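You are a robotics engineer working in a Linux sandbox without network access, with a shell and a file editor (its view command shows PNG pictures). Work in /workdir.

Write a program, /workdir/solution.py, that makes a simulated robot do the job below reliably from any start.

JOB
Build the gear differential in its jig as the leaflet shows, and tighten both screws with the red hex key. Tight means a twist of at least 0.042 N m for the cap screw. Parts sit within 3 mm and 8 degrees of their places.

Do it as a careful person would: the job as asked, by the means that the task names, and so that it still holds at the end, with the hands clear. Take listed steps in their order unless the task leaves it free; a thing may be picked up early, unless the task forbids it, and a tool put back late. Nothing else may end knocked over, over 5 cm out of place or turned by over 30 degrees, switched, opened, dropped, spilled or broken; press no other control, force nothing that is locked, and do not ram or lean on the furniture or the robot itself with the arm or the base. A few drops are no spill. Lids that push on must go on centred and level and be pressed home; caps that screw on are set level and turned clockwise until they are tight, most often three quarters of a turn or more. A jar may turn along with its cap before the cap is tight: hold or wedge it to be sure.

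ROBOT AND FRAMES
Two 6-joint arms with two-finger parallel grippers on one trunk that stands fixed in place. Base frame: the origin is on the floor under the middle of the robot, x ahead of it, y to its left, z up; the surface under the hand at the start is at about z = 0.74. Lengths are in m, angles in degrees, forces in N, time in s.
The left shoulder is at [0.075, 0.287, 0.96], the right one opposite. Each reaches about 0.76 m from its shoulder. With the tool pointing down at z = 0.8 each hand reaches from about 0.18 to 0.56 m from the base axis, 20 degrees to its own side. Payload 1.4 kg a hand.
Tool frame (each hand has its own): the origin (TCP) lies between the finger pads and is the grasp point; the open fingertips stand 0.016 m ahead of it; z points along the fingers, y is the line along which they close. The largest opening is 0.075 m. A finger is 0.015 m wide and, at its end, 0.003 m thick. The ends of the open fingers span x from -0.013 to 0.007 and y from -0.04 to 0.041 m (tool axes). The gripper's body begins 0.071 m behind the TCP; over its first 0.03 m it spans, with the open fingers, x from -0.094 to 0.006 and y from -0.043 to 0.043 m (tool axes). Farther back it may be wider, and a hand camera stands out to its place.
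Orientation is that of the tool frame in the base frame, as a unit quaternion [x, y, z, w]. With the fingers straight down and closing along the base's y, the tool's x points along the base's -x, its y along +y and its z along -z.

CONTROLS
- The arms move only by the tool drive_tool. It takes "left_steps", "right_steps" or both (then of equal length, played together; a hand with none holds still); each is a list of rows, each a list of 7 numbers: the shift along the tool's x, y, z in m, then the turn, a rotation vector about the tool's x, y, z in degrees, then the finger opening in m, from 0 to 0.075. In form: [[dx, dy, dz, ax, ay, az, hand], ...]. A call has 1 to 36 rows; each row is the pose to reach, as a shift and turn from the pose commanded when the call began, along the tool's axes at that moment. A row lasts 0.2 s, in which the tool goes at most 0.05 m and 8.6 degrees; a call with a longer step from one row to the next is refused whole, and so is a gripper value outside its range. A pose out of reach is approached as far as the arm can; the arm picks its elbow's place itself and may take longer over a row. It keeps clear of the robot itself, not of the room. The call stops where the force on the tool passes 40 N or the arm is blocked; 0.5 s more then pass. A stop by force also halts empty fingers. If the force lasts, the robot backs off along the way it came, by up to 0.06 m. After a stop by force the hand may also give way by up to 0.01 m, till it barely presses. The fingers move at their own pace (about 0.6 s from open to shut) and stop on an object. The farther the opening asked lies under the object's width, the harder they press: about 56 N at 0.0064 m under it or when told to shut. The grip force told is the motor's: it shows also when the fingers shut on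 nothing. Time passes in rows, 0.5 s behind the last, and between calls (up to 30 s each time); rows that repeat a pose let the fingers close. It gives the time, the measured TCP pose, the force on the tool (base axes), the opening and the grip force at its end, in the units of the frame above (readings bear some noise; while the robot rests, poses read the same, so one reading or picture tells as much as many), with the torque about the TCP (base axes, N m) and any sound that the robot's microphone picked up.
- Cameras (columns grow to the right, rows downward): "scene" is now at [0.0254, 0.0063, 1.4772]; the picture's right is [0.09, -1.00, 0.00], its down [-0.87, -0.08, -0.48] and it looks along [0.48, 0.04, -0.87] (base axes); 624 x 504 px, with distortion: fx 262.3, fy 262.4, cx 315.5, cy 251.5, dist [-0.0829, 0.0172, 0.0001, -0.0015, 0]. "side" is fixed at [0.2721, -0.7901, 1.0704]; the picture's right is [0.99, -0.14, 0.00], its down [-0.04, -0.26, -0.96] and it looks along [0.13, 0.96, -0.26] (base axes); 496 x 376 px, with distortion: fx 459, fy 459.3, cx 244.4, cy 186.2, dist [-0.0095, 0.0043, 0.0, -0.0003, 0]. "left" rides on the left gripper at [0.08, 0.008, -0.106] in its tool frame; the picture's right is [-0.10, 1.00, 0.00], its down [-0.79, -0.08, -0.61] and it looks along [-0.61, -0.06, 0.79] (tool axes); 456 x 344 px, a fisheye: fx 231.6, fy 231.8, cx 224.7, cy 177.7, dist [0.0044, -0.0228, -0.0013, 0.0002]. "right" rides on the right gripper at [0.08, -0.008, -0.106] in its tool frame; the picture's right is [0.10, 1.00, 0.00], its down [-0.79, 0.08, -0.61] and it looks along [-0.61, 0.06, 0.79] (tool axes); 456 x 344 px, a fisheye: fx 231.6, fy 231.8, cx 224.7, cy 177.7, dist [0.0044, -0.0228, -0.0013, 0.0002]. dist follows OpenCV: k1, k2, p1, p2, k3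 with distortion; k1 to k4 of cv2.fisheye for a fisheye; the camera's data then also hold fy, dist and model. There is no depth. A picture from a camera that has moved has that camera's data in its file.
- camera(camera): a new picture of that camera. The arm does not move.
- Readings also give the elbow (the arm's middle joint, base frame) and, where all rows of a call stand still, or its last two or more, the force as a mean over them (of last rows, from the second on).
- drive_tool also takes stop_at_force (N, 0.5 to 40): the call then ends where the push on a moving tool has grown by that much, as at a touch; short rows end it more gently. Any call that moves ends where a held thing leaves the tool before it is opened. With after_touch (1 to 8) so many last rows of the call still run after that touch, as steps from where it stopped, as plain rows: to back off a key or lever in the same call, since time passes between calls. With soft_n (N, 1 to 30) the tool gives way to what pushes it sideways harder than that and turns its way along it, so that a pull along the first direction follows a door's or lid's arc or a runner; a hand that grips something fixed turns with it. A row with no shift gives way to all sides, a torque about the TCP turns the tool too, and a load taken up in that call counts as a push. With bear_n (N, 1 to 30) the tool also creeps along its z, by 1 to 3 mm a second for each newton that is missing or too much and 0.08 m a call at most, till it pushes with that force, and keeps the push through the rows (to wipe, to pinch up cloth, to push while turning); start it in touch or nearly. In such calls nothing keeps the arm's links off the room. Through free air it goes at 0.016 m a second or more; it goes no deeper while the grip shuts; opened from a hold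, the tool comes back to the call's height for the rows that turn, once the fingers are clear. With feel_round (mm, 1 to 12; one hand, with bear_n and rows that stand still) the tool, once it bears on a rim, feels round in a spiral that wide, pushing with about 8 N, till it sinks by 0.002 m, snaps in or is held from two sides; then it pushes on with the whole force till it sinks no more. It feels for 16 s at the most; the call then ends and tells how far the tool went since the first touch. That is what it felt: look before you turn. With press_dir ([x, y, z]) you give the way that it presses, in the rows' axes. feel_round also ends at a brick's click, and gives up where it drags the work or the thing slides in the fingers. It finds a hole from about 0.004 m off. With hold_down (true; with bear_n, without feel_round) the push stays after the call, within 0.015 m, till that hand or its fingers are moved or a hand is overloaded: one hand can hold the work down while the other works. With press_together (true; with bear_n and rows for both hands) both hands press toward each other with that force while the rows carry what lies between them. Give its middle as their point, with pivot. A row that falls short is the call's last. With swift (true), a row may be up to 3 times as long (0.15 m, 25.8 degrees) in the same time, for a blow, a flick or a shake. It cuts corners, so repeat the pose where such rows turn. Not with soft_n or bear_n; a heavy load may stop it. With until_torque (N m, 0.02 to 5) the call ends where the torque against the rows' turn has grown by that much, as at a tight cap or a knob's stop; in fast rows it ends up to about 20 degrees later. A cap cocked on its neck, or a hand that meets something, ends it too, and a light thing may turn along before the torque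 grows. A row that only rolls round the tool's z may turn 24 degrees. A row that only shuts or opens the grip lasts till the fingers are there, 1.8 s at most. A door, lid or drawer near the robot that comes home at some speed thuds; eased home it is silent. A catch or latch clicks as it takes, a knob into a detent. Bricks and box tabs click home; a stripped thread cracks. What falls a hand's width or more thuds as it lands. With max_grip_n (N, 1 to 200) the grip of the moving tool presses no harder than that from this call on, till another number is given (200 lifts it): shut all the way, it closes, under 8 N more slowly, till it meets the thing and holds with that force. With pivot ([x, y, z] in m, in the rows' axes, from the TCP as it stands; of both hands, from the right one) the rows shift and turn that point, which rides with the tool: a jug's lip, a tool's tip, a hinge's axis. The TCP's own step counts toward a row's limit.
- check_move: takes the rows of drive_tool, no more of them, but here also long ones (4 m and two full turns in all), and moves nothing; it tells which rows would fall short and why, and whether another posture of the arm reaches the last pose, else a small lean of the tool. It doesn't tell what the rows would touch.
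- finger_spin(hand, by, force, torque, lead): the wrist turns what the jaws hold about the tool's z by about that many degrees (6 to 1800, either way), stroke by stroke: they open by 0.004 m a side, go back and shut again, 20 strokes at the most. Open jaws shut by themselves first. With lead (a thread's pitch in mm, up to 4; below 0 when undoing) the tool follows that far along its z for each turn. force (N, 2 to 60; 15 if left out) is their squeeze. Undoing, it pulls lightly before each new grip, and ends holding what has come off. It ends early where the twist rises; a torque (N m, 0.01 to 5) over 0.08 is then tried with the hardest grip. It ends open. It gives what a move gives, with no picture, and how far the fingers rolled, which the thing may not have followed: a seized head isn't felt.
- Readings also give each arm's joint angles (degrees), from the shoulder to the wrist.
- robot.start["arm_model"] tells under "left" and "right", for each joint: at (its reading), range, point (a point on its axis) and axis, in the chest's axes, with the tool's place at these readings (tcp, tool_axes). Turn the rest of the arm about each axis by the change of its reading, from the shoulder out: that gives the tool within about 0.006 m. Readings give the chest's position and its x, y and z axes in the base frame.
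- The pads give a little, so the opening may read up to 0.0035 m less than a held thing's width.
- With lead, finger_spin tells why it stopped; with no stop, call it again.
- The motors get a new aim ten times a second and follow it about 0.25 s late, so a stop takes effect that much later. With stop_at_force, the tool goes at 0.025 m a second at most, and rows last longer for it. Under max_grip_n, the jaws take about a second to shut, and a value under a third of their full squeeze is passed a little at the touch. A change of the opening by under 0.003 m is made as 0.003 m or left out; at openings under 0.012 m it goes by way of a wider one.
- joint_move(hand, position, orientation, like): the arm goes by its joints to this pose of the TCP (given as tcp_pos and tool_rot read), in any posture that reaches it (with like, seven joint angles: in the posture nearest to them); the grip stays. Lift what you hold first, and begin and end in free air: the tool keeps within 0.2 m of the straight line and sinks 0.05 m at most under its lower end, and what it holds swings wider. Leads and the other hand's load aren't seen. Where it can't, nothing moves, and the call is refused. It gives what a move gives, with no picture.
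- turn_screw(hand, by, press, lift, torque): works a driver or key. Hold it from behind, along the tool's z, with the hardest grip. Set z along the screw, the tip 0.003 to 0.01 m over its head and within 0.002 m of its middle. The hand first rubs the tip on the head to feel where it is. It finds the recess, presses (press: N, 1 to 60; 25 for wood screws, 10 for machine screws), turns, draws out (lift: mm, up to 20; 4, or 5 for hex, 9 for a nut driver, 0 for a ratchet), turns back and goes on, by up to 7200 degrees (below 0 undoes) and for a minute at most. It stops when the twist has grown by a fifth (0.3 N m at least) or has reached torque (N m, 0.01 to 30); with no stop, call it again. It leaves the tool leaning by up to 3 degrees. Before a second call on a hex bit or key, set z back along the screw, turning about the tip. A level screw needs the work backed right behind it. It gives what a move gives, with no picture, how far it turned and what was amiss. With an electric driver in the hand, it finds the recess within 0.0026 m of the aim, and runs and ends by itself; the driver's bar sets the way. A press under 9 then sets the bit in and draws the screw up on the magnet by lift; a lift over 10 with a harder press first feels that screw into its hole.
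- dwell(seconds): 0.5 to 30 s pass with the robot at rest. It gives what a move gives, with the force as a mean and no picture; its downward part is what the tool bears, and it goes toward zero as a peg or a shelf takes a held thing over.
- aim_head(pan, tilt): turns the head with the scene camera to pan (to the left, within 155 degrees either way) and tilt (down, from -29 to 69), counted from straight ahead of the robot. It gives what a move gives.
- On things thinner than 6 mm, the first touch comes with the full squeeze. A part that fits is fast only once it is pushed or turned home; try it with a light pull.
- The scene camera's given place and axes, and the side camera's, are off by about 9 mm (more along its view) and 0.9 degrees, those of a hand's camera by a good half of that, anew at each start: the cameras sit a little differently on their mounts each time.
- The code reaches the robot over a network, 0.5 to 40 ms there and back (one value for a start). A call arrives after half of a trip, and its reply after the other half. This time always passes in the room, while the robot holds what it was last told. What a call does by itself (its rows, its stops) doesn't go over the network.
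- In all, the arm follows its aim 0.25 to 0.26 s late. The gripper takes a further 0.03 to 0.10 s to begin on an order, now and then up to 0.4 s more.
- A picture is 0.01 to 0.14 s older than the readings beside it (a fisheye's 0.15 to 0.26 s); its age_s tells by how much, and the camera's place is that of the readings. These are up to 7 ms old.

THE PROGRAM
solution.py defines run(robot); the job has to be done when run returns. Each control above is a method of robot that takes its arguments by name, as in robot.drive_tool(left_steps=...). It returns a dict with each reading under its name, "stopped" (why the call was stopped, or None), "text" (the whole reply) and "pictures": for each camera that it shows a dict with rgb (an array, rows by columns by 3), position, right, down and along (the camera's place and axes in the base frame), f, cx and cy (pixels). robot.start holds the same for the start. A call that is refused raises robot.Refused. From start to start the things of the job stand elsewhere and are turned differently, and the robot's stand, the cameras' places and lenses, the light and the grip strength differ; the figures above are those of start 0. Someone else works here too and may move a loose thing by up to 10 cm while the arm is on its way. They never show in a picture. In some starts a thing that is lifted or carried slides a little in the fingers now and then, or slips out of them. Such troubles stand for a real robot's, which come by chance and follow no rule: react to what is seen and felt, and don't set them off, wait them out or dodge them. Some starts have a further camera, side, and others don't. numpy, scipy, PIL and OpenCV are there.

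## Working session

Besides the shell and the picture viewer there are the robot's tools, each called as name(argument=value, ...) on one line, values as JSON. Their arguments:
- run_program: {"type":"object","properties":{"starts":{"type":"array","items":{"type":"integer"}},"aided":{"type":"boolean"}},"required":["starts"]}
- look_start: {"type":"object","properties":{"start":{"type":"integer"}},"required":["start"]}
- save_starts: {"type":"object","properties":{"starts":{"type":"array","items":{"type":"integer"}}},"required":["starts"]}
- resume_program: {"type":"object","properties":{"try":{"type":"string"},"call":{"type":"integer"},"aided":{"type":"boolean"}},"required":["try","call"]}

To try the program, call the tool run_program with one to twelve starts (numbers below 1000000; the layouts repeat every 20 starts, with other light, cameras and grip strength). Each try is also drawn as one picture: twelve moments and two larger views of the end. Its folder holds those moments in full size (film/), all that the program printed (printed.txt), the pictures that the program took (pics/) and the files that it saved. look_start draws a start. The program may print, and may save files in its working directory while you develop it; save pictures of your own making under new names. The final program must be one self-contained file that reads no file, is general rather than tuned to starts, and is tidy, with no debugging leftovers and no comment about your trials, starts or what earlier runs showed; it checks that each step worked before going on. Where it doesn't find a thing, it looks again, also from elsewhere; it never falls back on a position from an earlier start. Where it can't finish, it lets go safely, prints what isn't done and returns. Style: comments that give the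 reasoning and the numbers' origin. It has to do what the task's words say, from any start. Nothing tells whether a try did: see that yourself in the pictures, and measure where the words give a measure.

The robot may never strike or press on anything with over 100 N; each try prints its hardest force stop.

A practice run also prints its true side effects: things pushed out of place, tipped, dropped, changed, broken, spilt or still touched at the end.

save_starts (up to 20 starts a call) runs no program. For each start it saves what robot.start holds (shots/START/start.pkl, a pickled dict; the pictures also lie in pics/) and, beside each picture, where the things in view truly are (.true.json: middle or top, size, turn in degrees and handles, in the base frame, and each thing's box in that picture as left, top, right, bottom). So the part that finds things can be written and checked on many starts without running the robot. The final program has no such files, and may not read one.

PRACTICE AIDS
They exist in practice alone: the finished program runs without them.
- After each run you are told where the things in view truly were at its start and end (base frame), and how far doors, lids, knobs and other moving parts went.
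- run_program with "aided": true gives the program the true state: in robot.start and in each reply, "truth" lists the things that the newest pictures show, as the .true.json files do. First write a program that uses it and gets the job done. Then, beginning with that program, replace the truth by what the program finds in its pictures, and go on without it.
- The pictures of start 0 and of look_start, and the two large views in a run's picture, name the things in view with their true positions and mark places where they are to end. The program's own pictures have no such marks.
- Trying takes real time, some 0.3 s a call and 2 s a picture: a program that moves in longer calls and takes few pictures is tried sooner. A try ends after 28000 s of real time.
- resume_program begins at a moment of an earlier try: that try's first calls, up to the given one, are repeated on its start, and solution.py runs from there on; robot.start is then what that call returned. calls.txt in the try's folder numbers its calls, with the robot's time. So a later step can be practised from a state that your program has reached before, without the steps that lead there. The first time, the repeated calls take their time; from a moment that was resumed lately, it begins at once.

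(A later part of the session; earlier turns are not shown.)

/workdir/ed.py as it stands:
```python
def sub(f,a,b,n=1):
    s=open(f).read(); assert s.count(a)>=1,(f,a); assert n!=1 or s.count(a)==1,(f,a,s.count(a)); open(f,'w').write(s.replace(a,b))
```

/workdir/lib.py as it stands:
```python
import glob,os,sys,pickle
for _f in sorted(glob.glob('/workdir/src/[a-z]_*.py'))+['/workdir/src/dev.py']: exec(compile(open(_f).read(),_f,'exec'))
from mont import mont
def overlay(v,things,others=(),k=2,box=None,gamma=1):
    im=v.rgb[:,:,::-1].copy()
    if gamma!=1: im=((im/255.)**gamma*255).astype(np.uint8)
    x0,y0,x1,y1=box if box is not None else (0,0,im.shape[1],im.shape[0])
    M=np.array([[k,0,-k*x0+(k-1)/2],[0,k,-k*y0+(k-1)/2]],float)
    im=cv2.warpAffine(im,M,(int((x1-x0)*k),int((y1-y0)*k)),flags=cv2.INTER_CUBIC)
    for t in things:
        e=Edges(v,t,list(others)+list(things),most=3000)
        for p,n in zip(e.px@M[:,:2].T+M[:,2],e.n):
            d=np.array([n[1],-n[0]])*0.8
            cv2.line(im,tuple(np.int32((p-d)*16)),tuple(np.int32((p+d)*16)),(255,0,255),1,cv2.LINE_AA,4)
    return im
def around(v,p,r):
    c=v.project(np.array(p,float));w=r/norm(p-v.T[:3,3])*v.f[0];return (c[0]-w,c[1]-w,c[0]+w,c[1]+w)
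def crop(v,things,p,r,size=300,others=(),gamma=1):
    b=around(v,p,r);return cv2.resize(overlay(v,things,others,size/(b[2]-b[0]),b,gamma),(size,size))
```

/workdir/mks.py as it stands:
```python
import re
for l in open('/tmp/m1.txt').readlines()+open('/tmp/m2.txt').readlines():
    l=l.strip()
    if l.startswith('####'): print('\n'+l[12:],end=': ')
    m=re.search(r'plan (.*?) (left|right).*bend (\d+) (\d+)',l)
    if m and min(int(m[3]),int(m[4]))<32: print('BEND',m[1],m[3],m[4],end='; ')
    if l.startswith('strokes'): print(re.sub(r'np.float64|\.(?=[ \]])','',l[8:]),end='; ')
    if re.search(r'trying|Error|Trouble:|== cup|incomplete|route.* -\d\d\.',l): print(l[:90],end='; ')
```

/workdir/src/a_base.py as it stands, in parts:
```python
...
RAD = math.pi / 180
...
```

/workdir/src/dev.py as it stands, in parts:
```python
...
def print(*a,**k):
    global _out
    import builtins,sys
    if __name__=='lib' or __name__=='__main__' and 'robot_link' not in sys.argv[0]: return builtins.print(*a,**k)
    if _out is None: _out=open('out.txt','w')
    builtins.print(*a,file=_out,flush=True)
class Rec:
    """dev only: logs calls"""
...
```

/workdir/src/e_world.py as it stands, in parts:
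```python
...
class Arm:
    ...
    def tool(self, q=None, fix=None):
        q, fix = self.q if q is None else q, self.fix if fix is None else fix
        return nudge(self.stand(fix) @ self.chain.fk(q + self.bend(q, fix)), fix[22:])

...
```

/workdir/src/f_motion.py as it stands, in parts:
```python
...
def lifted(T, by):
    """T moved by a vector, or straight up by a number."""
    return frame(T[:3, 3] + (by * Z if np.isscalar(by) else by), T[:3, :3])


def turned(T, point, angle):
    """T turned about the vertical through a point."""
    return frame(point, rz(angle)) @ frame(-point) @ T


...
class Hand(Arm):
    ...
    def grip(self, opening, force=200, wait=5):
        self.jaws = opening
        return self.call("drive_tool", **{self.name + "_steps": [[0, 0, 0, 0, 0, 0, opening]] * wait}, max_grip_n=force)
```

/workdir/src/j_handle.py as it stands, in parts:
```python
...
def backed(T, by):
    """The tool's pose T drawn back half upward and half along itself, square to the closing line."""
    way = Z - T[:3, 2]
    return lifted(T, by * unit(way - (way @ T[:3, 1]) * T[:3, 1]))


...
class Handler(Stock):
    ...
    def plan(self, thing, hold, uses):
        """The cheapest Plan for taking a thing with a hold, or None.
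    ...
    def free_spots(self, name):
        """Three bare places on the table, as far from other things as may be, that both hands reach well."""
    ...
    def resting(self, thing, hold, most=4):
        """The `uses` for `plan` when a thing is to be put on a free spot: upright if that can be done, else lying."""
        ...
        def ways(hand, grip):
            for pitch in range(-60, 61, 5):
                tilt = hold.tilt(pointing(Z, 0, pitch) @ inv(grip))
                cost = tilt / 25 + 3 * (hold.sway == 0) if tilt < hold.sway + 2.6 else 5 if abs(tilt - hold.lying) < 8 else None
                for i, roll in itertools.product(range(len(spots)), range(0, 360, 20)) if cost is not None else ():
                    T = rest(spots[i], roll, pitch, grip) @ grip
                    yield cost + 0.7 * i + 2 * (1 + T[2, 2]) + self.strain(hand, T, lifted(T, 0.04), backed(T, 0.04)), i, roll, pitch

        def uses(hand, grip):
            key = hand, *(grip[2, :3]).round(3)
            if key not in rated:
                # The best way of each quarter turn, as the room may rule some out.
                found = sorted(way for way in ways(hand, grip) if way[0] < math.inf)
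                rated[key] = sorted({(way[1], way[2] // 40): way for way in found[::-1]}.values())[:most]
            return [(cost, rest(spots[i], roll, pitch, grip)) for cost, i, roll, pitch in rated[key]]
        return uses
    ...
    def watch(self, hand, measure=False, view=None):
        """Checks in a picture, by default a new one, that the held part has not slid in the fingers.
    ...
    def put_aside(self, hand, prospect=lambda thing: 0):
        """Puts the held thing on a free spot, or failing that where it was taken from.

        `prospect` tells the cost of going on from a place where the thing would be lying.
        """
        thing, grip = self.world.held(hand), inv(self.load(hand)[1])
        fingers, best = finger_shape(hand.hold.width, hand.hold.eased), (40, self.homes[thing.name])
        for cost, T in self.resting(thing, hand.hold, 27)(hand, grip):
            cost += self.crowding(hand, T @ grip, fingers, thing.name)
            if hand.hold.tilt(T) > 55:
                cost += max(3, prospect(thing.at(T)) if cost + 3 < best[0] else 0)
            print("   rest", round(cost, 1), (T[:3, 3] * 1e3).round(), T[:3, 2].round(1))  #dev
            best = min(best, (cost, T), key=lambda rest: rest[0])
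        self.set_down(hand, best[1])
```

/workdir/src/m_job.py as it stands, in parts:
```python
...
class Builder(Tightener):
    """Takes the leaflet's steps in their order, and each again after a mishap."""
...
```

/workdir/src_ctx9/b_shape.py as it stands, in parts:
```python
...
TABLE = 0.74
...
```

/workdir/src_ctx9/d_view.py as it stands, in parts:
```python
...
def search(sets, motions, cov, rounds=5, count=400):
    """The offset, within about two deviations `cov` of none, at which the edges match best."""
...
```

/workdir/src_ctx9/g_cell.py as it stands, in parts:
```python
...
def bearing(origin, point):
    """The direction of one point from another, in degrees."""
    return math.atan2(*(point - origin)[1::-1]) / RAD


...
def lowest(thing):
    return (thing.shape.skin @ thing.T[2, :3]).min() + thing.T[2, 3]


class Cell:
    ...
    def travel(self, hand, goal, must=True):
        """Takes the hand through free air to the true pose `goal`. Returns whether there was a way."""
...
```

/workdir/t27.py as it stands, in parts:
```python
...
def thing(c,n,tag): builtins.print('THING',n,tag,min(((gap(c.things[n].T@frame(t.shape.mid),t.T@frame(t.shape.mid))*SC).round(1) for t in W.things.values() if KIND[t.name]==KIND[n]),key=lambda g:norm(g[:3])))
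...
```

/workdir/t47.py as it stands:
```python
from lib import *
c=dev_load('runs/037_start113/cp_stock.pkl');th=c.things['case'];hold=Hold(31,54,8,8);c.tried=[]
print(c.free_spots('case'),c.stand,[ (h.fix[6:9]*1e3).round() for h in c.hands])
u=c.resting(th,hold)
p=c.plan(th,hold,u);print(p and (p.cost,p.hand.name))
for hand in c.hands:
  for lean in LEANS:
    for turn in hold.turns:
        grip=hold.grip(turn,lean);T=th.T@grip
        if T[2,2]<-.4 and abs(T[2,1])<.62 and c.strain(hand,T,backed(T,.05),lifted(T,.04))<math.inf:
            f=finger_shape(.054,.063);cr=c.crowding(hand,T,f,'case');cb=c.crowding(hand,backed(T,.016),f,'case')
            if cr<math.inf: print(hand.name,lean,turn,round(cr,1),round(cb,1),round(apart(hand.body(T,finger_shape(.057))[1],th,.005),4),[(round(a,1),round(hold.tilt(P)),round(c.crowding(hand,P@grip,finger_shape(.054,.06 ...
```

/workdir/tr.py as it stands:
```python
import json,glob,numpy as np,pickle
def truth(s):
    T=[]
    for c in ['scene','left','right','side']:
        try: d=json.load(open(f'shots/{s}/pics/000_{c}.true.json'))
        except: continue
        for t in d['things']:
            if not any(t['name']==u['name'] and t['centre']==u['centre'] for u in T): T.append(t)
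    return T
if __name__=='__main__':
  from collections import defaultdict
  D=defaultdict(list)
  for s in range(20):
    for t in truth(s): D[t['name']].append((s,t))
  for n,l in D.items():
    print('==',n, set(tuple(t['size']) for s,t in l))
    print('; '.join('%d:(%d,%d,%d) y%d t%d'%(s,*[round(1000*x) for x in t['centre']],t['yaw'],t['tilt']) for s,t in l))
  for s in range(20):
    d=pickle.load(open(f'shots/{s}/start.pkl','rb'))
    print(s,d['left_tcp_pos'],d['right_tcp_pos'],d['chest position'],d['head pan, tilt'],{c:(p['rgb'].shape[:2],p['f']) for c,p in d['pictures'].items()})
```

```bash
cd /workdir; python3 - <<'EOF'
from ed import sub
sub('src/j_handle.py','''                # The best way of each quarter turn, as the room may rule some out.
                found = sorted(way for way in ways(hand, grip) if way[0] < math.inf)
                rated[key] = sorted({(way[1], way[2] // 40): way for way in found[::-1]}.values())[:most]
''','''                # The best ways, upright and lying, of each 40 degrees of turn, as the room may rule some out.
                found = sorted(way for way in ways(hand, grip) if way[0] < math.inf)
                rated[key] = [way for lying in (False, True) for way in sorted(
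                    {(way[1], way[2] // 40): way for way in found[::-1] if way[4] == lying}.values())[:most]]
''')
sub('src/j_handle.py','''backed(T, 0.04)), i, roll, pitch
''','''backed(T, 0.04)), i, roll, pitch, tilt > 35
''')
sub('src/j_handle.py','for cost, i, roll, pitch in rated[key]]','for cost, i, roll, pitch, _ in rated[key]]')
sub('src/j_handle.py','self.resting(thing, hand.hold, 27)','self.resting(thing, hand.hold, 14)')
EOF
python3 t47.py | sed 's/np.float64//g' | cut -c1-250 | head -4; python3 mks.py
```

```text
[array([ 0.25 , -0.04 ,  0.745]), array([0.25 , 0.06 , 0.745]), array([0.49 , 0.16 , 0.745])] [0.178 0.875] [array([-6., 10.,  1.]), array([-12.,   9.,  -2.])]
((8.05246704873325), 'left')
left -70 300 0.3 0.0 0.005 [((1.8), 10, inf), ((2.4), 10, inf), ((3.1), 10, inf), ((3.2), 10, inf), ((5.1), 85, inf), ((5.2), 85, inf), ((5.2), 85, 0.0), ((5.3), 85, inf)]
left -60 255 0.1 0.0 0.005 [((1.4), 0, inf), ((2.0), 0, inf), ((2.3), 10, inf), ((2.7), 0, inf), ((5.2), 85, inf), ((5.3), 85, inf), ((5.3), 85, 0.0), ((5.5), 85, inf)]

5: [180 180 120 180 120 180] [(4.5), (5.3)] False; == cup calls 381 pics 193 t 860 cpu 56; 
6: [120 120 120 120 120 120] [(9.0), (9.6)] False; 
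15: [180 180 180 180 180 180] [(3.5), (4.3)] False; == cup calls 405 pics 204 t 915 cpu 86; 
16: 
```

```bash
cd /workdir; cat > exp40.py <<'EOF'
ATTEMPTS=4
def _steps(self):
    names=['case','gasket','ring','first screw']
    return [(n,self.put_in,n) for n in names]+[('first screw tight',self.tighten,'first screw'),('key back',self.return_key)]
Builder.steps=_steps
_sweep=Builder.sweep
_take=Builder.take
DROP={}
def _take2(self,thing,plan):
    _take(self,thing,plan)
    if DROP.pop(thing.name,0):
        hand=plan.hand;T=hand.tool();spot=self.free_spots(thing.name)[0]
        goal=turned(T,T[:3,3],(bearing(hand.chain.base,spot)-bearing(hand.chain.base,T[:3,3]))*RAD)
        goal=lifted(goal,np.r_[(spot-T[:3,3])[:2],TABLE+.03-lowest(thing)])
        self.travel(hand,goal);print('DEV DROP',thing.name,spot);hand.grip(.03);hand.grip(0);self.watch(hand)
Builder.take=_take2
_run=run
def run(robot):
    import traceback,re
    m=re.search(r'start(\d+)',_os.getcwd());n=int(m[1])%20 if m else -1
    j=[t for t in robot.start.get('truth',[]) if t['name']=='differential jig']
    if n<0 and j: n=JIGS.get(tuple(np.round(np.array(j[0]['centre'][:2])*200).astype(int).tolist()),-1)
    print('layout',n,_os.getcwd())
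    if n in(0,2): DROP['first screw']=1
    if n in(3,5): DROP['key']=1
    try: _run(Rec(robot))
    except Exception: print(traceback.format_exc());raise
_put=Rec.put
def _put2(s,name,k,r):
    _put(s,name,k,r)
    if s.t>1450: print('DEV ABORT');raise SystemError('too long')
Rec.put=_put2
EOF
python3 - <<'EOF'
from tr import truth
import numpy as np
J={}
for s in range(20):
    t=[t for t in truth(s) if t['name']=='differential jig'][0];J.setdefault(tuple(np.round(np.array(t['centre'][:2])*200).astype(int).tolist()),[]).append(s)
print(J)
EOF
grep -l getcwd exp*.py | head; python3 mks.py
```

```text
exp40.py

5: [180 180 120 180 120 180] [(4.5), (5.3)] False; == cup calls 381 pics 193 t 860 cpu 56; 
6: [120 120 120 120 120 120] [(9.0), (9.6)] False; == cup calls 449 pics 232 t 1007 cpu 104; 
7: 
15: [180 180 180 180 180 180] [(3.5), (4.3)] False; == cup calls 405 pics 204 t 915 cpu 86; 
16: [120 120 120 120 120 120] [(6.1), (6.8)] False; == cup calls 401 pics 197 t 853 cpu 116; Traceback (most recent call last):
  File "<stdin>", line 5, in <module>
IndexError: list index out of range
```

```bash
cd /workdir; pgrep -af t26.py; python3 mks.py; wc -l src/*; cat build.sh; cat exp40.py; cat go.py
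```

```text
5: [180 180 120 180 120 180] [(4.5), (5.3)] False; == cup calls 381 pics 193 t 860 cpu 56; 
6: [120 120 120 120 120 120] [(9.0), (9.6)] False; == cup calls 449 pics 232 t 1007 cpu 104; 
7: [180 180 180 180 180 180] [(3.8), (4.5)] False; == cup calls 371 pics 193 t 842 cpu 148; 
8: incomplete 12; 
9: 
15: [180 180 180 180 180 180] [(3.5), (4.3)] False; == cup calls 405 pics 204 t 915 cpu 86; 
16: [120 120 120 120 120 120] [(6.1), (6.8)] False; == cup calls 401 pics 197 t 853 cpu 116; 
17:    143 src/a_base.py
   208 src/b_shape.py
    71 src/c_models.py
   222 src/d_view.py
   100 src/dev.py
   218 src/e_world.py
   230 src/f_motion.py
   235 src/g_cell.py
   391 src/h_find.py
   141 src/i_stock.py
   393 src/j_handle.py
   221 src/k_fit.py
   335 src/l_key.py
    77 src/m_job.py
  2985 total
#!/bin/bash
# build.sh exp.py : dev build ; build.sh : final build
cd /workdir
if [ -n "$1" ]; then cat src/[a-z]_*.py src/dev.py "$@" > solution.py
else cat src/[a-z]_*.py | grep -v '#dev' > solution.py; fi
python3 -m py_compile solution.py
ATTEMPTS=4
def _steps(self):
    names=['case','gasket','ring','first screw']
    return [(n,self.put_in,n) for n in names]+[('first screw tight',self.tighten,'first screw'),('key back',self.return_key)]
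Builder.steps=_steps
_sweep=Builder.sweep
_take=Builder.take
DROP={}
def _take2(self,thing,plan):
    _take(self,thing,plan)
    if DROP.pop(thing.name,0):
        hand=plan.hand;T=hand.tool();spot=self.free_spots(thing.name)[0]
        goal=turned(T,T[:3,3],(bearing(hand.chain.base,spot)-bearing(hand.chain.base,T[:3,3]))*RAD)
        goal=lifted(goal,np.r_[(spot-T[:3,3])[:2],TABLE+.03-lowest(thing)])
        self.travel(hand,goal);print('DEV DROP',thing.name,spot);hand.grip(.03);hand.grip(0);self.watch(hand)
Builder.take=_take2
_run=run
def run(robot):
    import traceback,re
    m=re.search(r'start(\d+)',_os.getcwd());n=int(m[1])%20 if m else -1
    j=[t for t in robot.start.get('truth',[]) if t['name']=='differential jig']
    if n<0 and j: n=JIGS.get(tuple(np.round(np.array(j[0]['centre'][:2])*200).astype(int).tolist()),-1)
    print('layout',n,_os.getcwd())
    if n in(0,2): DROP['first screw']=1
    if n in(3,5): DROP['key']=1
    try: _run(Rec(robot))
    except Exception: print(traceback.format_exc());raise
_put=Rec.put
def _put2(s,name,k,r):
    _put(s,name,k,r)
    if s.t>1450: print('DEV ABORT');raise SystemError('too long')
Rec.put=_put2
ATTEMPTS=4
_att=Builder.attempt
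def _attempt(self,step,*a):
    try: return _att(self,step,*a)
    except Trouble as t:
        if isinstance(t,Spoilt) or not (a and a[0] in SCREWS+('bearing',)): raise
        print('SKIPPED',a,t);self.recover()
        if a[0] not in self.things: self.world.put(Thing(a[0],SHAPES[KIND[a[0]]],self.seat(a[0])),spread(1,1))
Builder.attempt=_attempt
_run=run
def run(robot):
    import traceback
    try: _run(Rec(robot))
    except Exception: print(traceback.format_exc());raise
_put=Rec.put
def _put2(s,name,k,r):
    _put(s,name,k,r)
    if s.t>2600: print('DEV ABORT');raise SystemError('too long')
Rec.put=_put2
```

```bash
cd /workdir; cat src/l_key.py
```

```text
# ---------------------------------------------------------------------------- tightening

SCREW_RUN = 4.5 * MM  # from the start of its thread to tight
THREAD = 0.7 * MM / (2 * math.pi)  # advance per radian
SOCKET = 2.7 * MM  # its depth
SIXTH = 60 * RAD  # the key fits the socket again after this turn,
PLAY = 9 * RAD  # give or take this
# The wrist gives by a degree for each 0.175 N m, and that lag is read more surely than the torque. This much of
# it, twice running, is four times the twist that is asked for and a third of what the thread bears.
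TIGHT = 1.1 * RAD


class Thread:
    """What has been felt of one screw.

    No camera shows its socket, so `odds` tells how likely each of the PLACES is for its middle, against where the
    screw is thought to be, together with each of the PHASES as a heading at which the key fits it.
    """

    PLACES = 0.25 * MM * (np.stack(np.indices((25, 25)), -1) - 12)
    PHASES = np.arange(30) * 2 * RAD

    def __init__(self):
        self.odds = self.near(np.zeros(2), 0.4 * MM) * np.ones(len(self.PHASES))
        self.top, self.felt = 0, False  # the head's height against its first; whether it has been felt lately
        self.drift = np.zeros(3)  # how far from its aim the key tends to land
        self.turned = 0
        self.lags = []  # (heading, lag) of the turning key; a loose screw leaves only the arm's own friction
        self.strained = 0  # how often in a row the lag has been that of a tight screw
        self.doubted = False

    def run(self):
        """The share of its way that the screw has gone, by the count of its turns."""
        return self.turned * THREAD / SCREW_RUN

    def usual(self, angle):
        near = [lag for at, lag in self.lags if abs(wrap(at - angle)) < 16 * RAD]
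        return min(np.median(near), 0.8 * RAD) if len(near) > 2 else 0.3 * RAD

    def near(self, place, width):
        return np.exp(-0.5 * (norm(self.PLACES - place[:2], axis=-1, keepdims=True) / width) ** 2)

    def suits(self, angle):
        return 1 / (1 + (wrap(self.PHASES - angle, SIXTH) / PLAY) ** 6)

    def blurred(self, mm, degrees):
        """The odds after a chance change of that size, with a fiftieth left for anything else."""
        odds = gaussian_filter(self.odds, (4 * mm, 4 * mm, degrees / 2), mode=("constant", "constant", "wrap"))
        anywhere = self.near(np.zeros(2), 1.2 * MM) * np.ones(len(self.PHASES))
        return odds / odds.sum() + 0.02 * anywhere / anywhere.sum()

    def offer(self, ends):
        """The heading and the shift at which the key is likeliest to go in, with a long stroke ahead of it."""
        angles = ends[0] + 4 * RAD - (ends[0] + 4 * RAD - self.PHASES) % SIXTH
        worth = self.blurred(0.6, 4) @ self.suits(self.PHASES[:, None]) * (angles - ends[1] + 1.5 * SIXTH)
        i, j, k = np.unravel_index(worth.argmax(), worth.shape)
        return angles[k], np.r_[self.PLACES[i, j], 0]

    def missed(self, off, angle):
        """Takes in that the key stayed on the head. The socket would have taken it from about 0.7 mm off."""
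        self.odds = self.blurred(0.1, 0) * (1 - 0.85 * self.near(off, 0.6 * MM) * self.suits(angle))
        self.top += off[2] * (0.7 if off[2] > 0 else 0.25)

    def entered(self, off, angle):
        self.odds = self.blurred(0.1, 0) * self.near(off, 0.35 * MM) * self.suits(angle)
        self.top += 0.3 * (off[2] + SOCKET)

    def followed(self, start, end, inside):
        """Takes in a stroke. A loose screw mostly goes with the key as it sat; else it trails by the play."""
        odds = np.roll(self.blurred(0.2, 2 if inside else 60), round((end - start) / self.PHASES[1]), -1)
        trailing = np.exp(-0.5 * (wrap(self.PHASES - end - PLAY, SIXTH) / (3 * RAD)) ** 2)
        self.odds = 0.79 * odds + odds.sum(-1, keepdims=True) * (0.15 * trailing / trailing.sum() + 0.06 / len(trailing))


class Tightener(Fitter):
    """Works the screws with the key: strokes, with the key lifted out and turned back between them."""

    def __init__(self, robot):
        super().__init__(robot)
        self.threads = {name: Thread() for name in SCREWS}
        self.planned = {}  # the stroke on each screw that the key was taken for

    def head(self, name):
        """The top of a screw, as far as it has been run down."""
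        return apply(self.seat(name), SHAPES["screw"].hi * Z) + self.threads[name].top * Z

    def sweep(self, hand, grip, name, margin, careful=False):
        """The headings (start, end) of the longest stroke of whole sixths that a hand can make on a screw, or None."""
        top, fine = self.head(name), []
        for angle in np.arange(0, 360, 5) * RAD:
            low, high = (hand.joints_for(frame(top + up * Z, rz(angle)) @ grip, margin) for up in (-0.005, 0.008))
            fine.append(low is not None and high is not None and abs(low[4]) < 70 * RAD
                        and min(low[2], high[2]) - hand.chain.crank > SHAKY + margin / 2
                        and (not careful or self.room(hand, low, None, None, ("key", "left", "right"), 0.007) > 0.005))
        count, first = max((len(list(itertools.takewhile(bool, (fine * 2)[i:i + 72]))), i) for i in range(72))
        middle, half = (first + (count - 1) / 2) * 5 * RAD - RAD, (count - 2) // 12 * SIXTH / 2
        return (middle + half, middle - half) if half > 0 else None

    def key_hand(self):
        return self.world.grips["key"][0] if "key" in self.world.grips else None

    def berth(self, hand, grip, taken):
        """The best way to put the key back that was `taken` at a pose: its cost, and its turn as a fold of its seat.

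        The pictures can't tell the handle's ends apart, so the seat may be counted from the other one.
        """
        ways, half = [], 0.5 * (math.cos(heading(taken) - heading(self.seat("key"))) < 0)
        for twist in (0, 15, -15):
            T = lifted(self.seat("key", half + twist / 360), self.fits["key"].drop) @ grip
            ways.append((self.strain(hand, lifted(T, 0.028), T, lifted(T, 0.045)) + abs(twist) / 30, half + twist / 360))
        return min(ways)

    def fetch_key(self):
        """Takes the key with the lean that gives the longest strokes on both screws. Returns the hand."""
        key, rated = self.study("key"), {}
        if "key" not in self.fits:
            board = self.things["flange board"]
            self.fits["key"] = Fit(board.name, spot(*KEY_TUBE, 7.9) @ frame(R=rz(heading(key.T) - heading(board.T))), 1, [35.5], 10)
        if key.T[2, 2] < 0.7:
            self.put_in("key")
            key = self.study("key")

        def lengths(hand, grip):
            """The strokes on both screws, then those with a wider margin and the key a little askew."""
            way = hand, *grip[2, :3].round(3)
            if way not in rated:
                rated[way] = [-np.diff(self.sweep(hand, grip @ frame(R=ry(askew * RAD)), name, margin * RAD) or (0, 0))[0]
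                              for askew, margin in ((0, 5), (-4, 8), (4, 8)) for name in SCREWS]
            return rated[way]

        def uses(hand, grip):
            twist = wrap(math.atan2(-grip[0, 1], grip[1, 1]), math.pi)
            square = frame(R=rz(-twist)) @ grip
            cost, fold = self.berth(hand, square, key.T)
            if cost < math.inf and all(lengths(hand, square)[:2]):
                cost += 3 * abs(twist) + sum(1.5 / max(length, 0.5) for length in lengths(hand, square))
                yield cost, lifted(self.seat("key", fold), self.fits["key"].drop) @ square @ inv(grip)

        plans = [plan for plan in (self.plan(key, hold, uses) for hold in (HOLDS["key"], TWISTED_KEY)) if plan]
        if not plans:
            raise Trouble("no grip on the key reaches the screws")
        plan = min(plans, key=lambda plan: plan.cost)
        self.planned = dict(zip(SCREWS, lengths(plan.hand, plan.grip)))
        print("strokes", np.round(np.array(lengths(plan.hand, plan.grip)) / RAD), [round(p.cost, 1) for p in plans], plan.hold is TWISTED_KEY)  #dev
        self.take(key, plan)
        return plan.hand

    def return_key(self):
        hand = self.key_hand()
        if hand:
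            self.insert(hand, "key", self.berth(hand, inv(self.load(hand)[1]), self.homes["key"])[1])
            self.inspect(hand, "key")
        elif not self.sits(self.study("key")):
            self.put_in("key")

    def keyed(self, hand, tip, angle):
        """The tool's pose with the key upright, at that heading and with its tip at that point."""
        return frame(tip, rz(angle)) @ inv(self.load(hand)[1])

    def swing(self, hand, tip, angle, ends):
        """Takes the key round to a heading between the `ends` of its stroke, with its tip at that point."""
        middle = np.mean(ends)
        angles = np.linspace(middle + wrap(heading(self.things["key"].T) - middle), angle, 30)
        *way, goal = (self.keyed(hand, tip, between) for between in angles)
        # After a slide in the fingers, the present heading may be out of reach for an upright key.
        way = itertools.dropwhile(lambda T: hand.joints_for(T, 1.5 * RAD) is None, way)
        hand.glide(hand.follow([*way, goal]), 0.04)

    def gauge(self, hand, name):
        """Measures the key in the fingers, over a screw, and returns the ends of the stroke that it allows.

        The other hand sees it from the side only, so it is shown to it at two headings.
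        """
        def ends():
            found = self.sweep(hand, inv(self.load(hand)[1]), name, 4.5 * RAD, True)
            if not found or found[0] - found[1] < min(2 * SIXTH, self.planned[name] - SIXTH) - RAD:
                self.return_key()
                raise Trouble(f"the key, as it sat in the fingers, had no room to turn the {name}")
            return found

        tip, stroke = self.head(name) + 0.009 * Z, ends()
        low, high = (self.keyed(hand, tip + up * Z, np.mean(stroke)) for up in (0, 0.025))
        if norm(self.things["key"].T[:3, 3] - tip) > 0.03:
            self.park(self.other(hand))
            self.travel(hand, low if hand.joints_for(high, SHAKY / 4) is None else high)
            self.watch(hand)
            hand.slide(self.keyed(hand, tip, np.mean(stroke)), 0.01)
        else:
            self.swing(hand, tip, np.mean(stroke), stroke)
        self.observe(hand, tip + 0.03 * Z)
        stroke = ends()
        self.swing(hand, tip, stroke[0], stroke)
        self.observe(hand, tip + 0.03 * Z, 0.1)
        print("sweep", name, hand.name, np.round(np.array(stroke) / RAD))  #dev
        return stroke

    def feel(self, hand, name, shift, angle, ends, height=2.2 * MM):
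        """Sets the key down on a screw, off its middle by `shift`, from `height` over it.

        Returns where its tip then is against the head, and its heading, unless it has slid in the fingers.
        The readings miss how the arm gives under a push, by 1 to 2 mm, so a picture has to tell.
        """
        key, thread, world = self.things["key"], self.threads[name], self.world
        self.swing(hand, self.head(name) + shift + (height + 0.003) * Z, angle, ends)
        self.watch(hand)
        if hand.unsure:
            return None, None
        aim = self.head(name) + shift - thread.drift
        self.hover(hand, self.keyed(hand, aim, angle), np.zeros(3), np.r_[0.25 * MM, 0.25 * MM, 0.7 * MM, RAD, RAD, 2 * RAD], height)
        over = key.T[:3, 3] - aim  #dev
        hand.touch_down(key.T[:3, 3], key.T[2, 3] - aim[2] + 1.8 * MM, 3, 2)
        read = key.T[:3, 3] - self.head(name)  #dev
        before = world.state()
        world.shake(hand, 0.25)
        self.unsettle(0.2)
        view = self.look(hand)
        off, facing = key.T[:3, 3] - self.head(name), heading(key.T)
        world.restore(before)
        self.watch(hand, view=view)
        print(" feel %4.0f %4.0f" % (angle / RAD, (angle + wrap(facing - angle)) / RAD), "top %.1f" % (thread.top * 1e3), "shift", (shift * 1e3).round(1), "hover", (over * 1e3).round(1), "read", (read * 1e3).round(1), "off", (off * 1e3).round(1), "drift", (thread.drift * 1e3).round(1))  #dev
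        return off, facing

    def draw(self, hand, name, clear=0.002):
        """Lifts the key straight off a screw."""
        clear += self.head(name)[2]
        for _ in range(3):
            if self.things["key"].T[2, 3] < clear:
                hand.slide(lifted(hand.tool(), clear + 0.0025 - self.things["key"].T[2, 3]), 0.004, False)

    def lag(self, hand, angle):
        """How far the key is short of a heading.

        A tip that is held to one side also turns the wrist, but not about the line from the tip to the wrist.
        """
        key = self.things["key"]
        line = apply(hand.tool(), -hand.chain.tip) - key.T[:3, 3]
        return rotvec(key.T[:3, :3] @ rz(-angle)) @ line / line[2]

    def stroke(self, hand, name, off, angle, end):
        """Turns the key, in the socket at `off` from the head, from one heading to another or until the screw is tight.

        Returns whether it stayed in the socket.
        """
        key, thread = self.things["key"], self.threads[name]
        start, depth = heading(key.T), key.T[2, 3] - self.head(name)[2]
        step, inside, lags = SIXTH / 2, True, []
        while inside and thread.strained < 2 and angle > end + RAD:
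            step = angle - end if angle - step < end + 8 * RAD else step
            tip = np.r_[(self.head(name) + off)[:2], key.T[2, 3]]
            hand.press_round(self.keyed(hand, tip, angle), tip, 0, -step, 4)
            angle, thread.turned, thread.top = angle - step, thread.turned + step, thread.top - THREAD * step
            moved = key.T[:3, 3] - self.head(name) - np.r_[off[:2], depth]
            # The arm's errors change by up to 5 mm along a stroke.
            inside = abs(moved[2] - 0.3 * MM) < 1.9 * MM and norm(moved[:2]) < 8 * MM
            lags.append((angle, self.lag(hand, angle)))
            # A screw that can't be down yet has to resist twice as hard to count as tight.
            excess = (lags[-1][1] - thread.usual(angle)) / (1 if thread.run() > 0.7 else 2)
            thread.strained = thread.strained + 1 if excess > TIGHT else 0
            step = 12 * RAD if excess > TIGHT / 2 else SIXTH / 2
            print("    %4.0f" % (angle / RAD), (moved * 1e3).round(1), "lag %.2f ex %.2f" % (lags[-1][1] / RAD, excess / RAD), "in" * int(inside), hand.force, hand.torque)  #dev
        thread.lags += lags
        thread.followed(start, heading(key.T), inside)
        # The twist is taken off before the key is drawn, or it would lift the case with it.
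        back = 2 * RAD + 3 * np.clip(self.lag(hand, angle), 0, 2.5 * RAD) + PLAY * (thread.strained > 0)
        hand.press_round(hand.tool(), key.T[:3, 3], 0, back, 0)
        self.unsettle(0.2 if thread.strained == 0 else 1.5)
        return inside

    def release(self, hand, name):
        """Draws the key from a tight screw, at first by less than the case sits in the jig, as it may stick there."""
        key, world = self.things["key"], self.world
        for wiggle in (6, -12, 15, 0):
            self.draw(hand, name, 0.004)
            view, before = self.picture(hand), world.state()
            view.last = {}  #dev
            self.steady(hand, view, [self.things[mark] for mark in MARKS])
            view.own = hand.body()[:1]
            score, ring, _ = self.appraise(self.things["ring"], [view])
            stuck = score > 0.3 and ring.centre()[2] > self.things["ring"].centre()[2] + 2.4 * MM
            world.restore(before)
            if not stuck:
                return
            print("   STUCK")  #dev
            hand.touch_down(key.T[:3, 3], key.T[2, 3] - self.head(name)[2] + SOCKET, 3)
            hand.press_round(hand.tool(), key.T[:3, 3], 0, wiggle * RAD, 1)
            hand.stir(key.T[:3, 3], 1.5, 0)
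        raise Trouble(f"the key sticks in the {name}")

    def tighten(self, name):
        """Runs a screw down until it is tight.

        Nothing shows whether the key is in the socket but its height, so it first feels for the rim of the head.
        """
        hand, thread = self.key_hand() or self.fetch_key(), self.threads[name]
        thread.strained = misses = patience = 0
        most = max(thread.run(), 0.85) + 0.25
        while thread.strained < 2:
            if misses > 36 or thread.run() > most:
                raise Trouble(f"the {name} does not get tight")
            if hand.unsure or patience <= 0:
                ends, patience = self.gauge(hand, name), 9
                thread.odds = thread.blurred(0.5, 1)
            angle, shift = thread.offer(ends)
            if not thread.felt:
                thread.top = -min(thread.run(), 1) * SCREW_RUN
                shift = 1.8 * MM * unit((self.head(name) - self.things["ring"].centre()) * [1, 1, 0])
            off, facing = self.feel(hand, name, shift, angle, ends, 2.2 * MM if thread.felt else 4 * MM)
            misses, patience = misses + 1, patience - 1
            if hand.unsure:
                patience = 0
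            elif off[2] < -SOCKET - 1.1 * MM or off[2] < -SOCKET / 2 and norm(off[:2]) > 2.8 * MM:
                # It went down beside the head.
                thread.felt, patience = False, 0 if norm(off[:2]) < 3.5 * MM else patience
            elif not thread.felt:
                thread.top, thread.felt = thread.top + max(-1.5 * MM, off[2]), True
            elif off[2] > -SOCKET / 2:
                thread.missed(off, facing)
                thread.drift[:2] += 0.25 * (off - shift)[:2].clip(-MM, MM)
                thread.drift, thread.felt = thread.drift.clip(-MM, MM), patience > 0
            else:
                thread.entered(off, facing)
                thread.felt = self.stroke(hand, name, off, angle, ends[1] - 2 * RAD)
                misses, patience = (0, 6) if thread.felt else (misses, 0)
            if thread.strained < 2:
                self.draw(hand, name)
            print("   misses %d run %.2f" % (misses, thread.run()))  #dev
            dev_screw(self, name)  #dev
        self.release(hand, name)
        hand.withdraw(lifted(hand.tool(), 0.025))
        if thread.run() < 0.7 and not thread.doubted:
            thread.doubted, thread.felt = True, False
            raise Trouble(f"the {name} binds while it stands high")
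        self.things[name].T = lifted(self.things[name].T, -SCREW_RUN)
```

```bash
cd /workdir; cat src/m_job.py; cat src/dev.py
```

```text
# ---------------------------------------------------------------------------- the whole job

ATTEMPTS = 6  # at each step


class Builder(Tightener):
    """Takes the leaflet's steps in their order, and each again after a mishap."""

    def steps(self):
        names = list(FITS)
        return ([(name, self.put_in, name) for name in names[:8]] + [(name + " tight", self.tighten, name) for name in SCREWS]
                + [("key back", self.return_key)] + [(name, self.put_in, name) for name in names[8:]])

    def recover(self):
        """After a mishap: forgets what is lost, gets the hands clear, and puts down what is held but the key."""
        for hand in self.hands:
            thing = self.world.held(hand)
            if thing and not hand.hold.has(hand.opening):
                self.last_seen[thing.name] = thing.centre()
                self.world.forget(thing.name)
                hand.grip(hand.hold.eased)
            if not hand.exact:
                hand.resync()
            if hand.tool()[2, 3] < 0.93:
                hand.withdraw(lifted(hand.tool(), 0.04) if self.world.held(hand) else backed(hand.tool(), 0.04))
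        self.unsettle()
        for hand in self.hands:
            if self.world.held(hand) and hand is not self.key_hand():
                self.put_aside(hand)

    def attempt(self, step, *arguments):
        self.tried = []
        for count in range(ATTEMPTS):
            try:
                if count:
                    self.recover()
                return step(*arguments)
            except Trouble as trouble:
                if isinstance(trouble, Spoilt) or count == ATTEMPTS - 1:
                    raise
                self.stand += 0.008 * isinstance(trouble, TooNear)
                print(f"{trouble}; trying again")

    def build(self):
        if self.table is None:
            self.attempt(self.take_stock)
            dev_mark(self, "stock")  #dev
        for title, *step in self.steps():
            if title not in self.done:
                self.attempt(*step)
                self.done.append(title)
                dev_mark(self, title)  #dev

    def tidy(self):
        """Leaves nothing in the hands and takes them clear, as far as each of these steps can be done."""
        def stow_key(way):
            if self.key_hand():
                self.recover()
                way()

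        steps = [self.recover, lambda: stow_key(self.return_key), lambda: stow_key(lambda: self.put_aside(self.key_hand()))]
        for step in steps + [lambda: self.park(self.left), lambda: self.park(self.right)]:
            try:
                step()
            except Trouble as trouble:
                print(trouble)


def run(robot):
    builder = Builder(robot)
    try:
        builder.build()
    except Trouble as trouble:
        print(f"Stopped, as {trouble}. Not done:", ", ".join(step[0] for step in builder.steps() if step[0] not in builder.done))
    builder.tidy()
import pickle as _pk, time as _tm, os as _os, io as _io
np.set_printoptions(precision=3,suppress=True,linewidth=170)
SC=np.array([1e3,1e3,1e3,57.3,57.3,57.3])
_out=None
def print(*a,**k):
    global _out
    import builtins,sys
    if __name__=='lib' or __name__=='__main__' and 'robot_link' not in sys.argv[0]: return builtins.print(*a,**k)
    if _out is None: _out=open('out.txt','w')
    builtins.print(*a,file=_out,flush=True)
class Rec:
    """dev only: logs calls"""
    def __init__(s,robot):
        s.r=robot;s.start=robot.start;s.Refused=robot.Refused;s.f=open('log.pkl','wb');s.n=0;s.tag=None;s.truth={};s.t=0
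        s.put('start',{},robot.start)
    def put(s,name,k,r):
        r=dict(r);s.t=r.get('t',s.t)
        if r.get('truth'):
            s.last_truth=r['truth']
            for n in {t['name'] for t in r['truth']}:
                new=[t for t in r['truth'] if t['name']==n]
                old=[o for o in s.truth.get(n,[]) if all(norm(np.array(o['centre'])-t['centre'])>.006 for t in new)]
                s.truth[n]=(new+old)[:2 if n in('sun gear','cap screw') else 1]
        if r.get('pictures'): r['pictures']={c:{**p,'rgb':cv2.imencode('.png',p['rgb'])[1]} for c,p in r['pictures'].items() if c=='scene' or name=='start'}
        _pk.dump((name,k,r,s.tag),s.f);s.f.flush()
    def __getattr__(s,name):
        def f(**k):
            try: r=getattr(s.r,name)(**k)
            except s.Refused as e:
                print('REFUSED',name,e);raise
            s.n+=1;s.put(name,k,r)
            if name in('finger_spin','turn_screw') or r.get('stopped') or 'bear_n' in k or 'sound' in r.get('text','') or 'out of reach' in r.get('text',''):
                print('  [%d %s] %s | %s'%(s.n,name,(r.get('stopped') or '')[:110],' ; '.join(l for l in r['text'].split('\n') if not l.startswith(('left_','right_','chest','head pan','stopped','t:','truth')))[:200]))
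            return r
        return f
def load_log(d):
    L=[];f=open(d+'/log.pkl','rb')
    while True:
        try: e=_pk.load(f)
        except EOFError: break
        for p in (e[2].get('pictures') or {}).values(): p['rgb']=cv2.imdecode(p['rgb'],1)
        L.append(e)
    return L
def rpose(r,h): return frame(r[h+'_tcp_pos'],Rotation.from_quat(r[h+'_tool_rot']).as_matrix())
def down(p,yaw=0,pitch=0,side=0): return frame(p,rz(yaw*RAD)@rx(side*RAD)@ry((180-pitch)*RAD))
class _P(_pk.Pickler):
    def persistent_id(s,o):
        if isinstance(o,type) and globals().get(o.__name__) is o and o.__module__ not in('builtins',) and not o.__module__.startswith(('scipy','numpy')): return 'c:'+o.__name__
        if isinstance(o,Rec): return 'robot'
        if isinstance(o,Shape):
            for k,v in SHAPES.items():
                if v is o: return 's:'+k
    def reducer_override(s,o):
        if type(o).__name__ in globals() and globals()[type(o).__name__] is type(o) and hasattr(o,'__dict__') and not type(o).__module__.startswith(('scipy','numpy')):
            d=dict(o.__dict__)
            if 'cache' in d: d['cache']={}
            return (_blank_proxy,(type(o),),d)
        return NotImplemented
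import copyreg as _cr
_blank_proxy=object.__new__
def dev_dump(o,f): _P(open(f,'wb')).dump(o)
def dev_load(f,robot=None):
    class U(_pk.Unpickler):
        def persistent_load(s,p): return robot if p=='robot' else SHAPES[p[2:]] if p[0]=='s' else globals()[p[2:]]
    return U(open(f,'rb')).load()
_t0=_tm.time()
def dev_mark(cell,name):
    cell.ncalls=cell.robot.n;cell.seen_truth=cell.robot.truth
    dev_dump(cell,'cp_%s.pkl'%name.replace(' ','_'))
    import resource
    print('=== CHECKPOINT',name,'call',cell.robot.n,'t',cell.robot.t,'real %.0f cpu %.0f MB %d'%(_tm.time()-_t0,_tm.process_time(),resource.getrusage(0).ru_maxrss/1024))
def dev_resume(robot,run,name):
    c=dev_load('/workdir/runs/%s/cp_%s.pkl'%(run,name.replace(' ','_')),robot);robot.n=c.ncalls;robot.truth=c.seen_truth
    return c
def dev_look(cell,hand,view,wanted):
    n=cell.robot.n;o=[]
    for k,v in view.scores.items():
        if v is None: continue
        f=view.last[k] or (np.zeros(6),0,0);o.append('%s %.2f'%(k,v)+(' %s v%.1f m%.0f'%((f[0]*SC).round(1),f[1],f[2]) if any(t.name==k for t in wanted) or f[2]>25 else ''))
    print(' look',n,hand.name,'|'.join(o),'' if view.steady else 'UNSTEADY')
    _os.makedirs('v',exist_ok=True);held=cell.world.held(hand)
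    dev_dump((view,[t.at(t.T.copy()) for t in cell.things.values()],[t.name for t in wanted]+([held.name] if held else []),hand.tool()),'v/%04d.pkl'%n)
TRUE_NAME={'key':'red hex key','case':'differential case','gasket':'gasket','bearing':'hub bearing','ring':'ring gear','cross':'planet cross','sun':'sun gear','cup':'drive cup','screw':'cap screw'}
def dev_off(cell):
    j=cell.robot.truth.get('differential jig');J=cell.things['jig'].T
    if not j: return np.eye(4)
    return frame([*j[0]['centre'][:2],TABLE],rz((j[0]['yaw']+90)*RAD))@inv(J)
def dev_thing(cell,name,tag):
    t=cell.things[name];T=dev_off(cell)@t.T;c=apply(T,t.shape.mid);ts=cell.robot.truth.get(TRUE_NAME[KIND[name]],[])
    o='  THING %s %s %s tilt %.0f yaw %.0f'%(name,tag,(c*1e3).round(1),math.acos(np.clip(T[2,2],-1,1))/RAD,math.atan2(T[1,0],T[0,0])/RAD)
    if ts:
        u=min(ts,key=lambda u:norm(u['centre']-c));d=(u['centre']-c)*1e3
        o+=' | truth %s tilt %d yaw %d'%(d.round(1),u['tilt'],u['yaw'])+' BAD'*int(norm(d)>3.5 or abs(u['tilt']-math.acos(np.clip(T[2,2],-1,1))/RAD)>6)
    print(o)
def dev_plan(thing,found):
    cost,hand,hold,grip,opening,place=found
    print("plan",thing.name,hand.name,round(cost,2),(hand.joints_for(thing.T@grip,0)/RAD).round(0),(hand.joints_for(place@grip,0)/RAD).round(0),round(opening,3),"bend %.0f %.0f"%tuple((hand.joints_for(T@grip,0)[2]-hand.chain.crank)/RAD for T in (thing.T,place)),"lean %.0f"%(math.acos(min(1,abs(grip[2,2])))/RAD),(apply(inv(grip),hold.point)*1e3).round(1),'to',(place[:3,3]*1e3).round(),'tilt %.0f'%hold.tilt(place))
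def dev_screw(cell,name):
    p=cell.head(name);o=[t for t in getattr(cell.robot,'last_truth',[]) if t['name']=='red hex key' or t['name']=='cap screw' and norm(np.array(t['centre'][:2])-apply(dev_off(cell),p)[:2])<.01]
    if o: print('    truth',[(t['name'][:3],t['centre'][2],t['yaw'],t['tilt']) for t in o])
```

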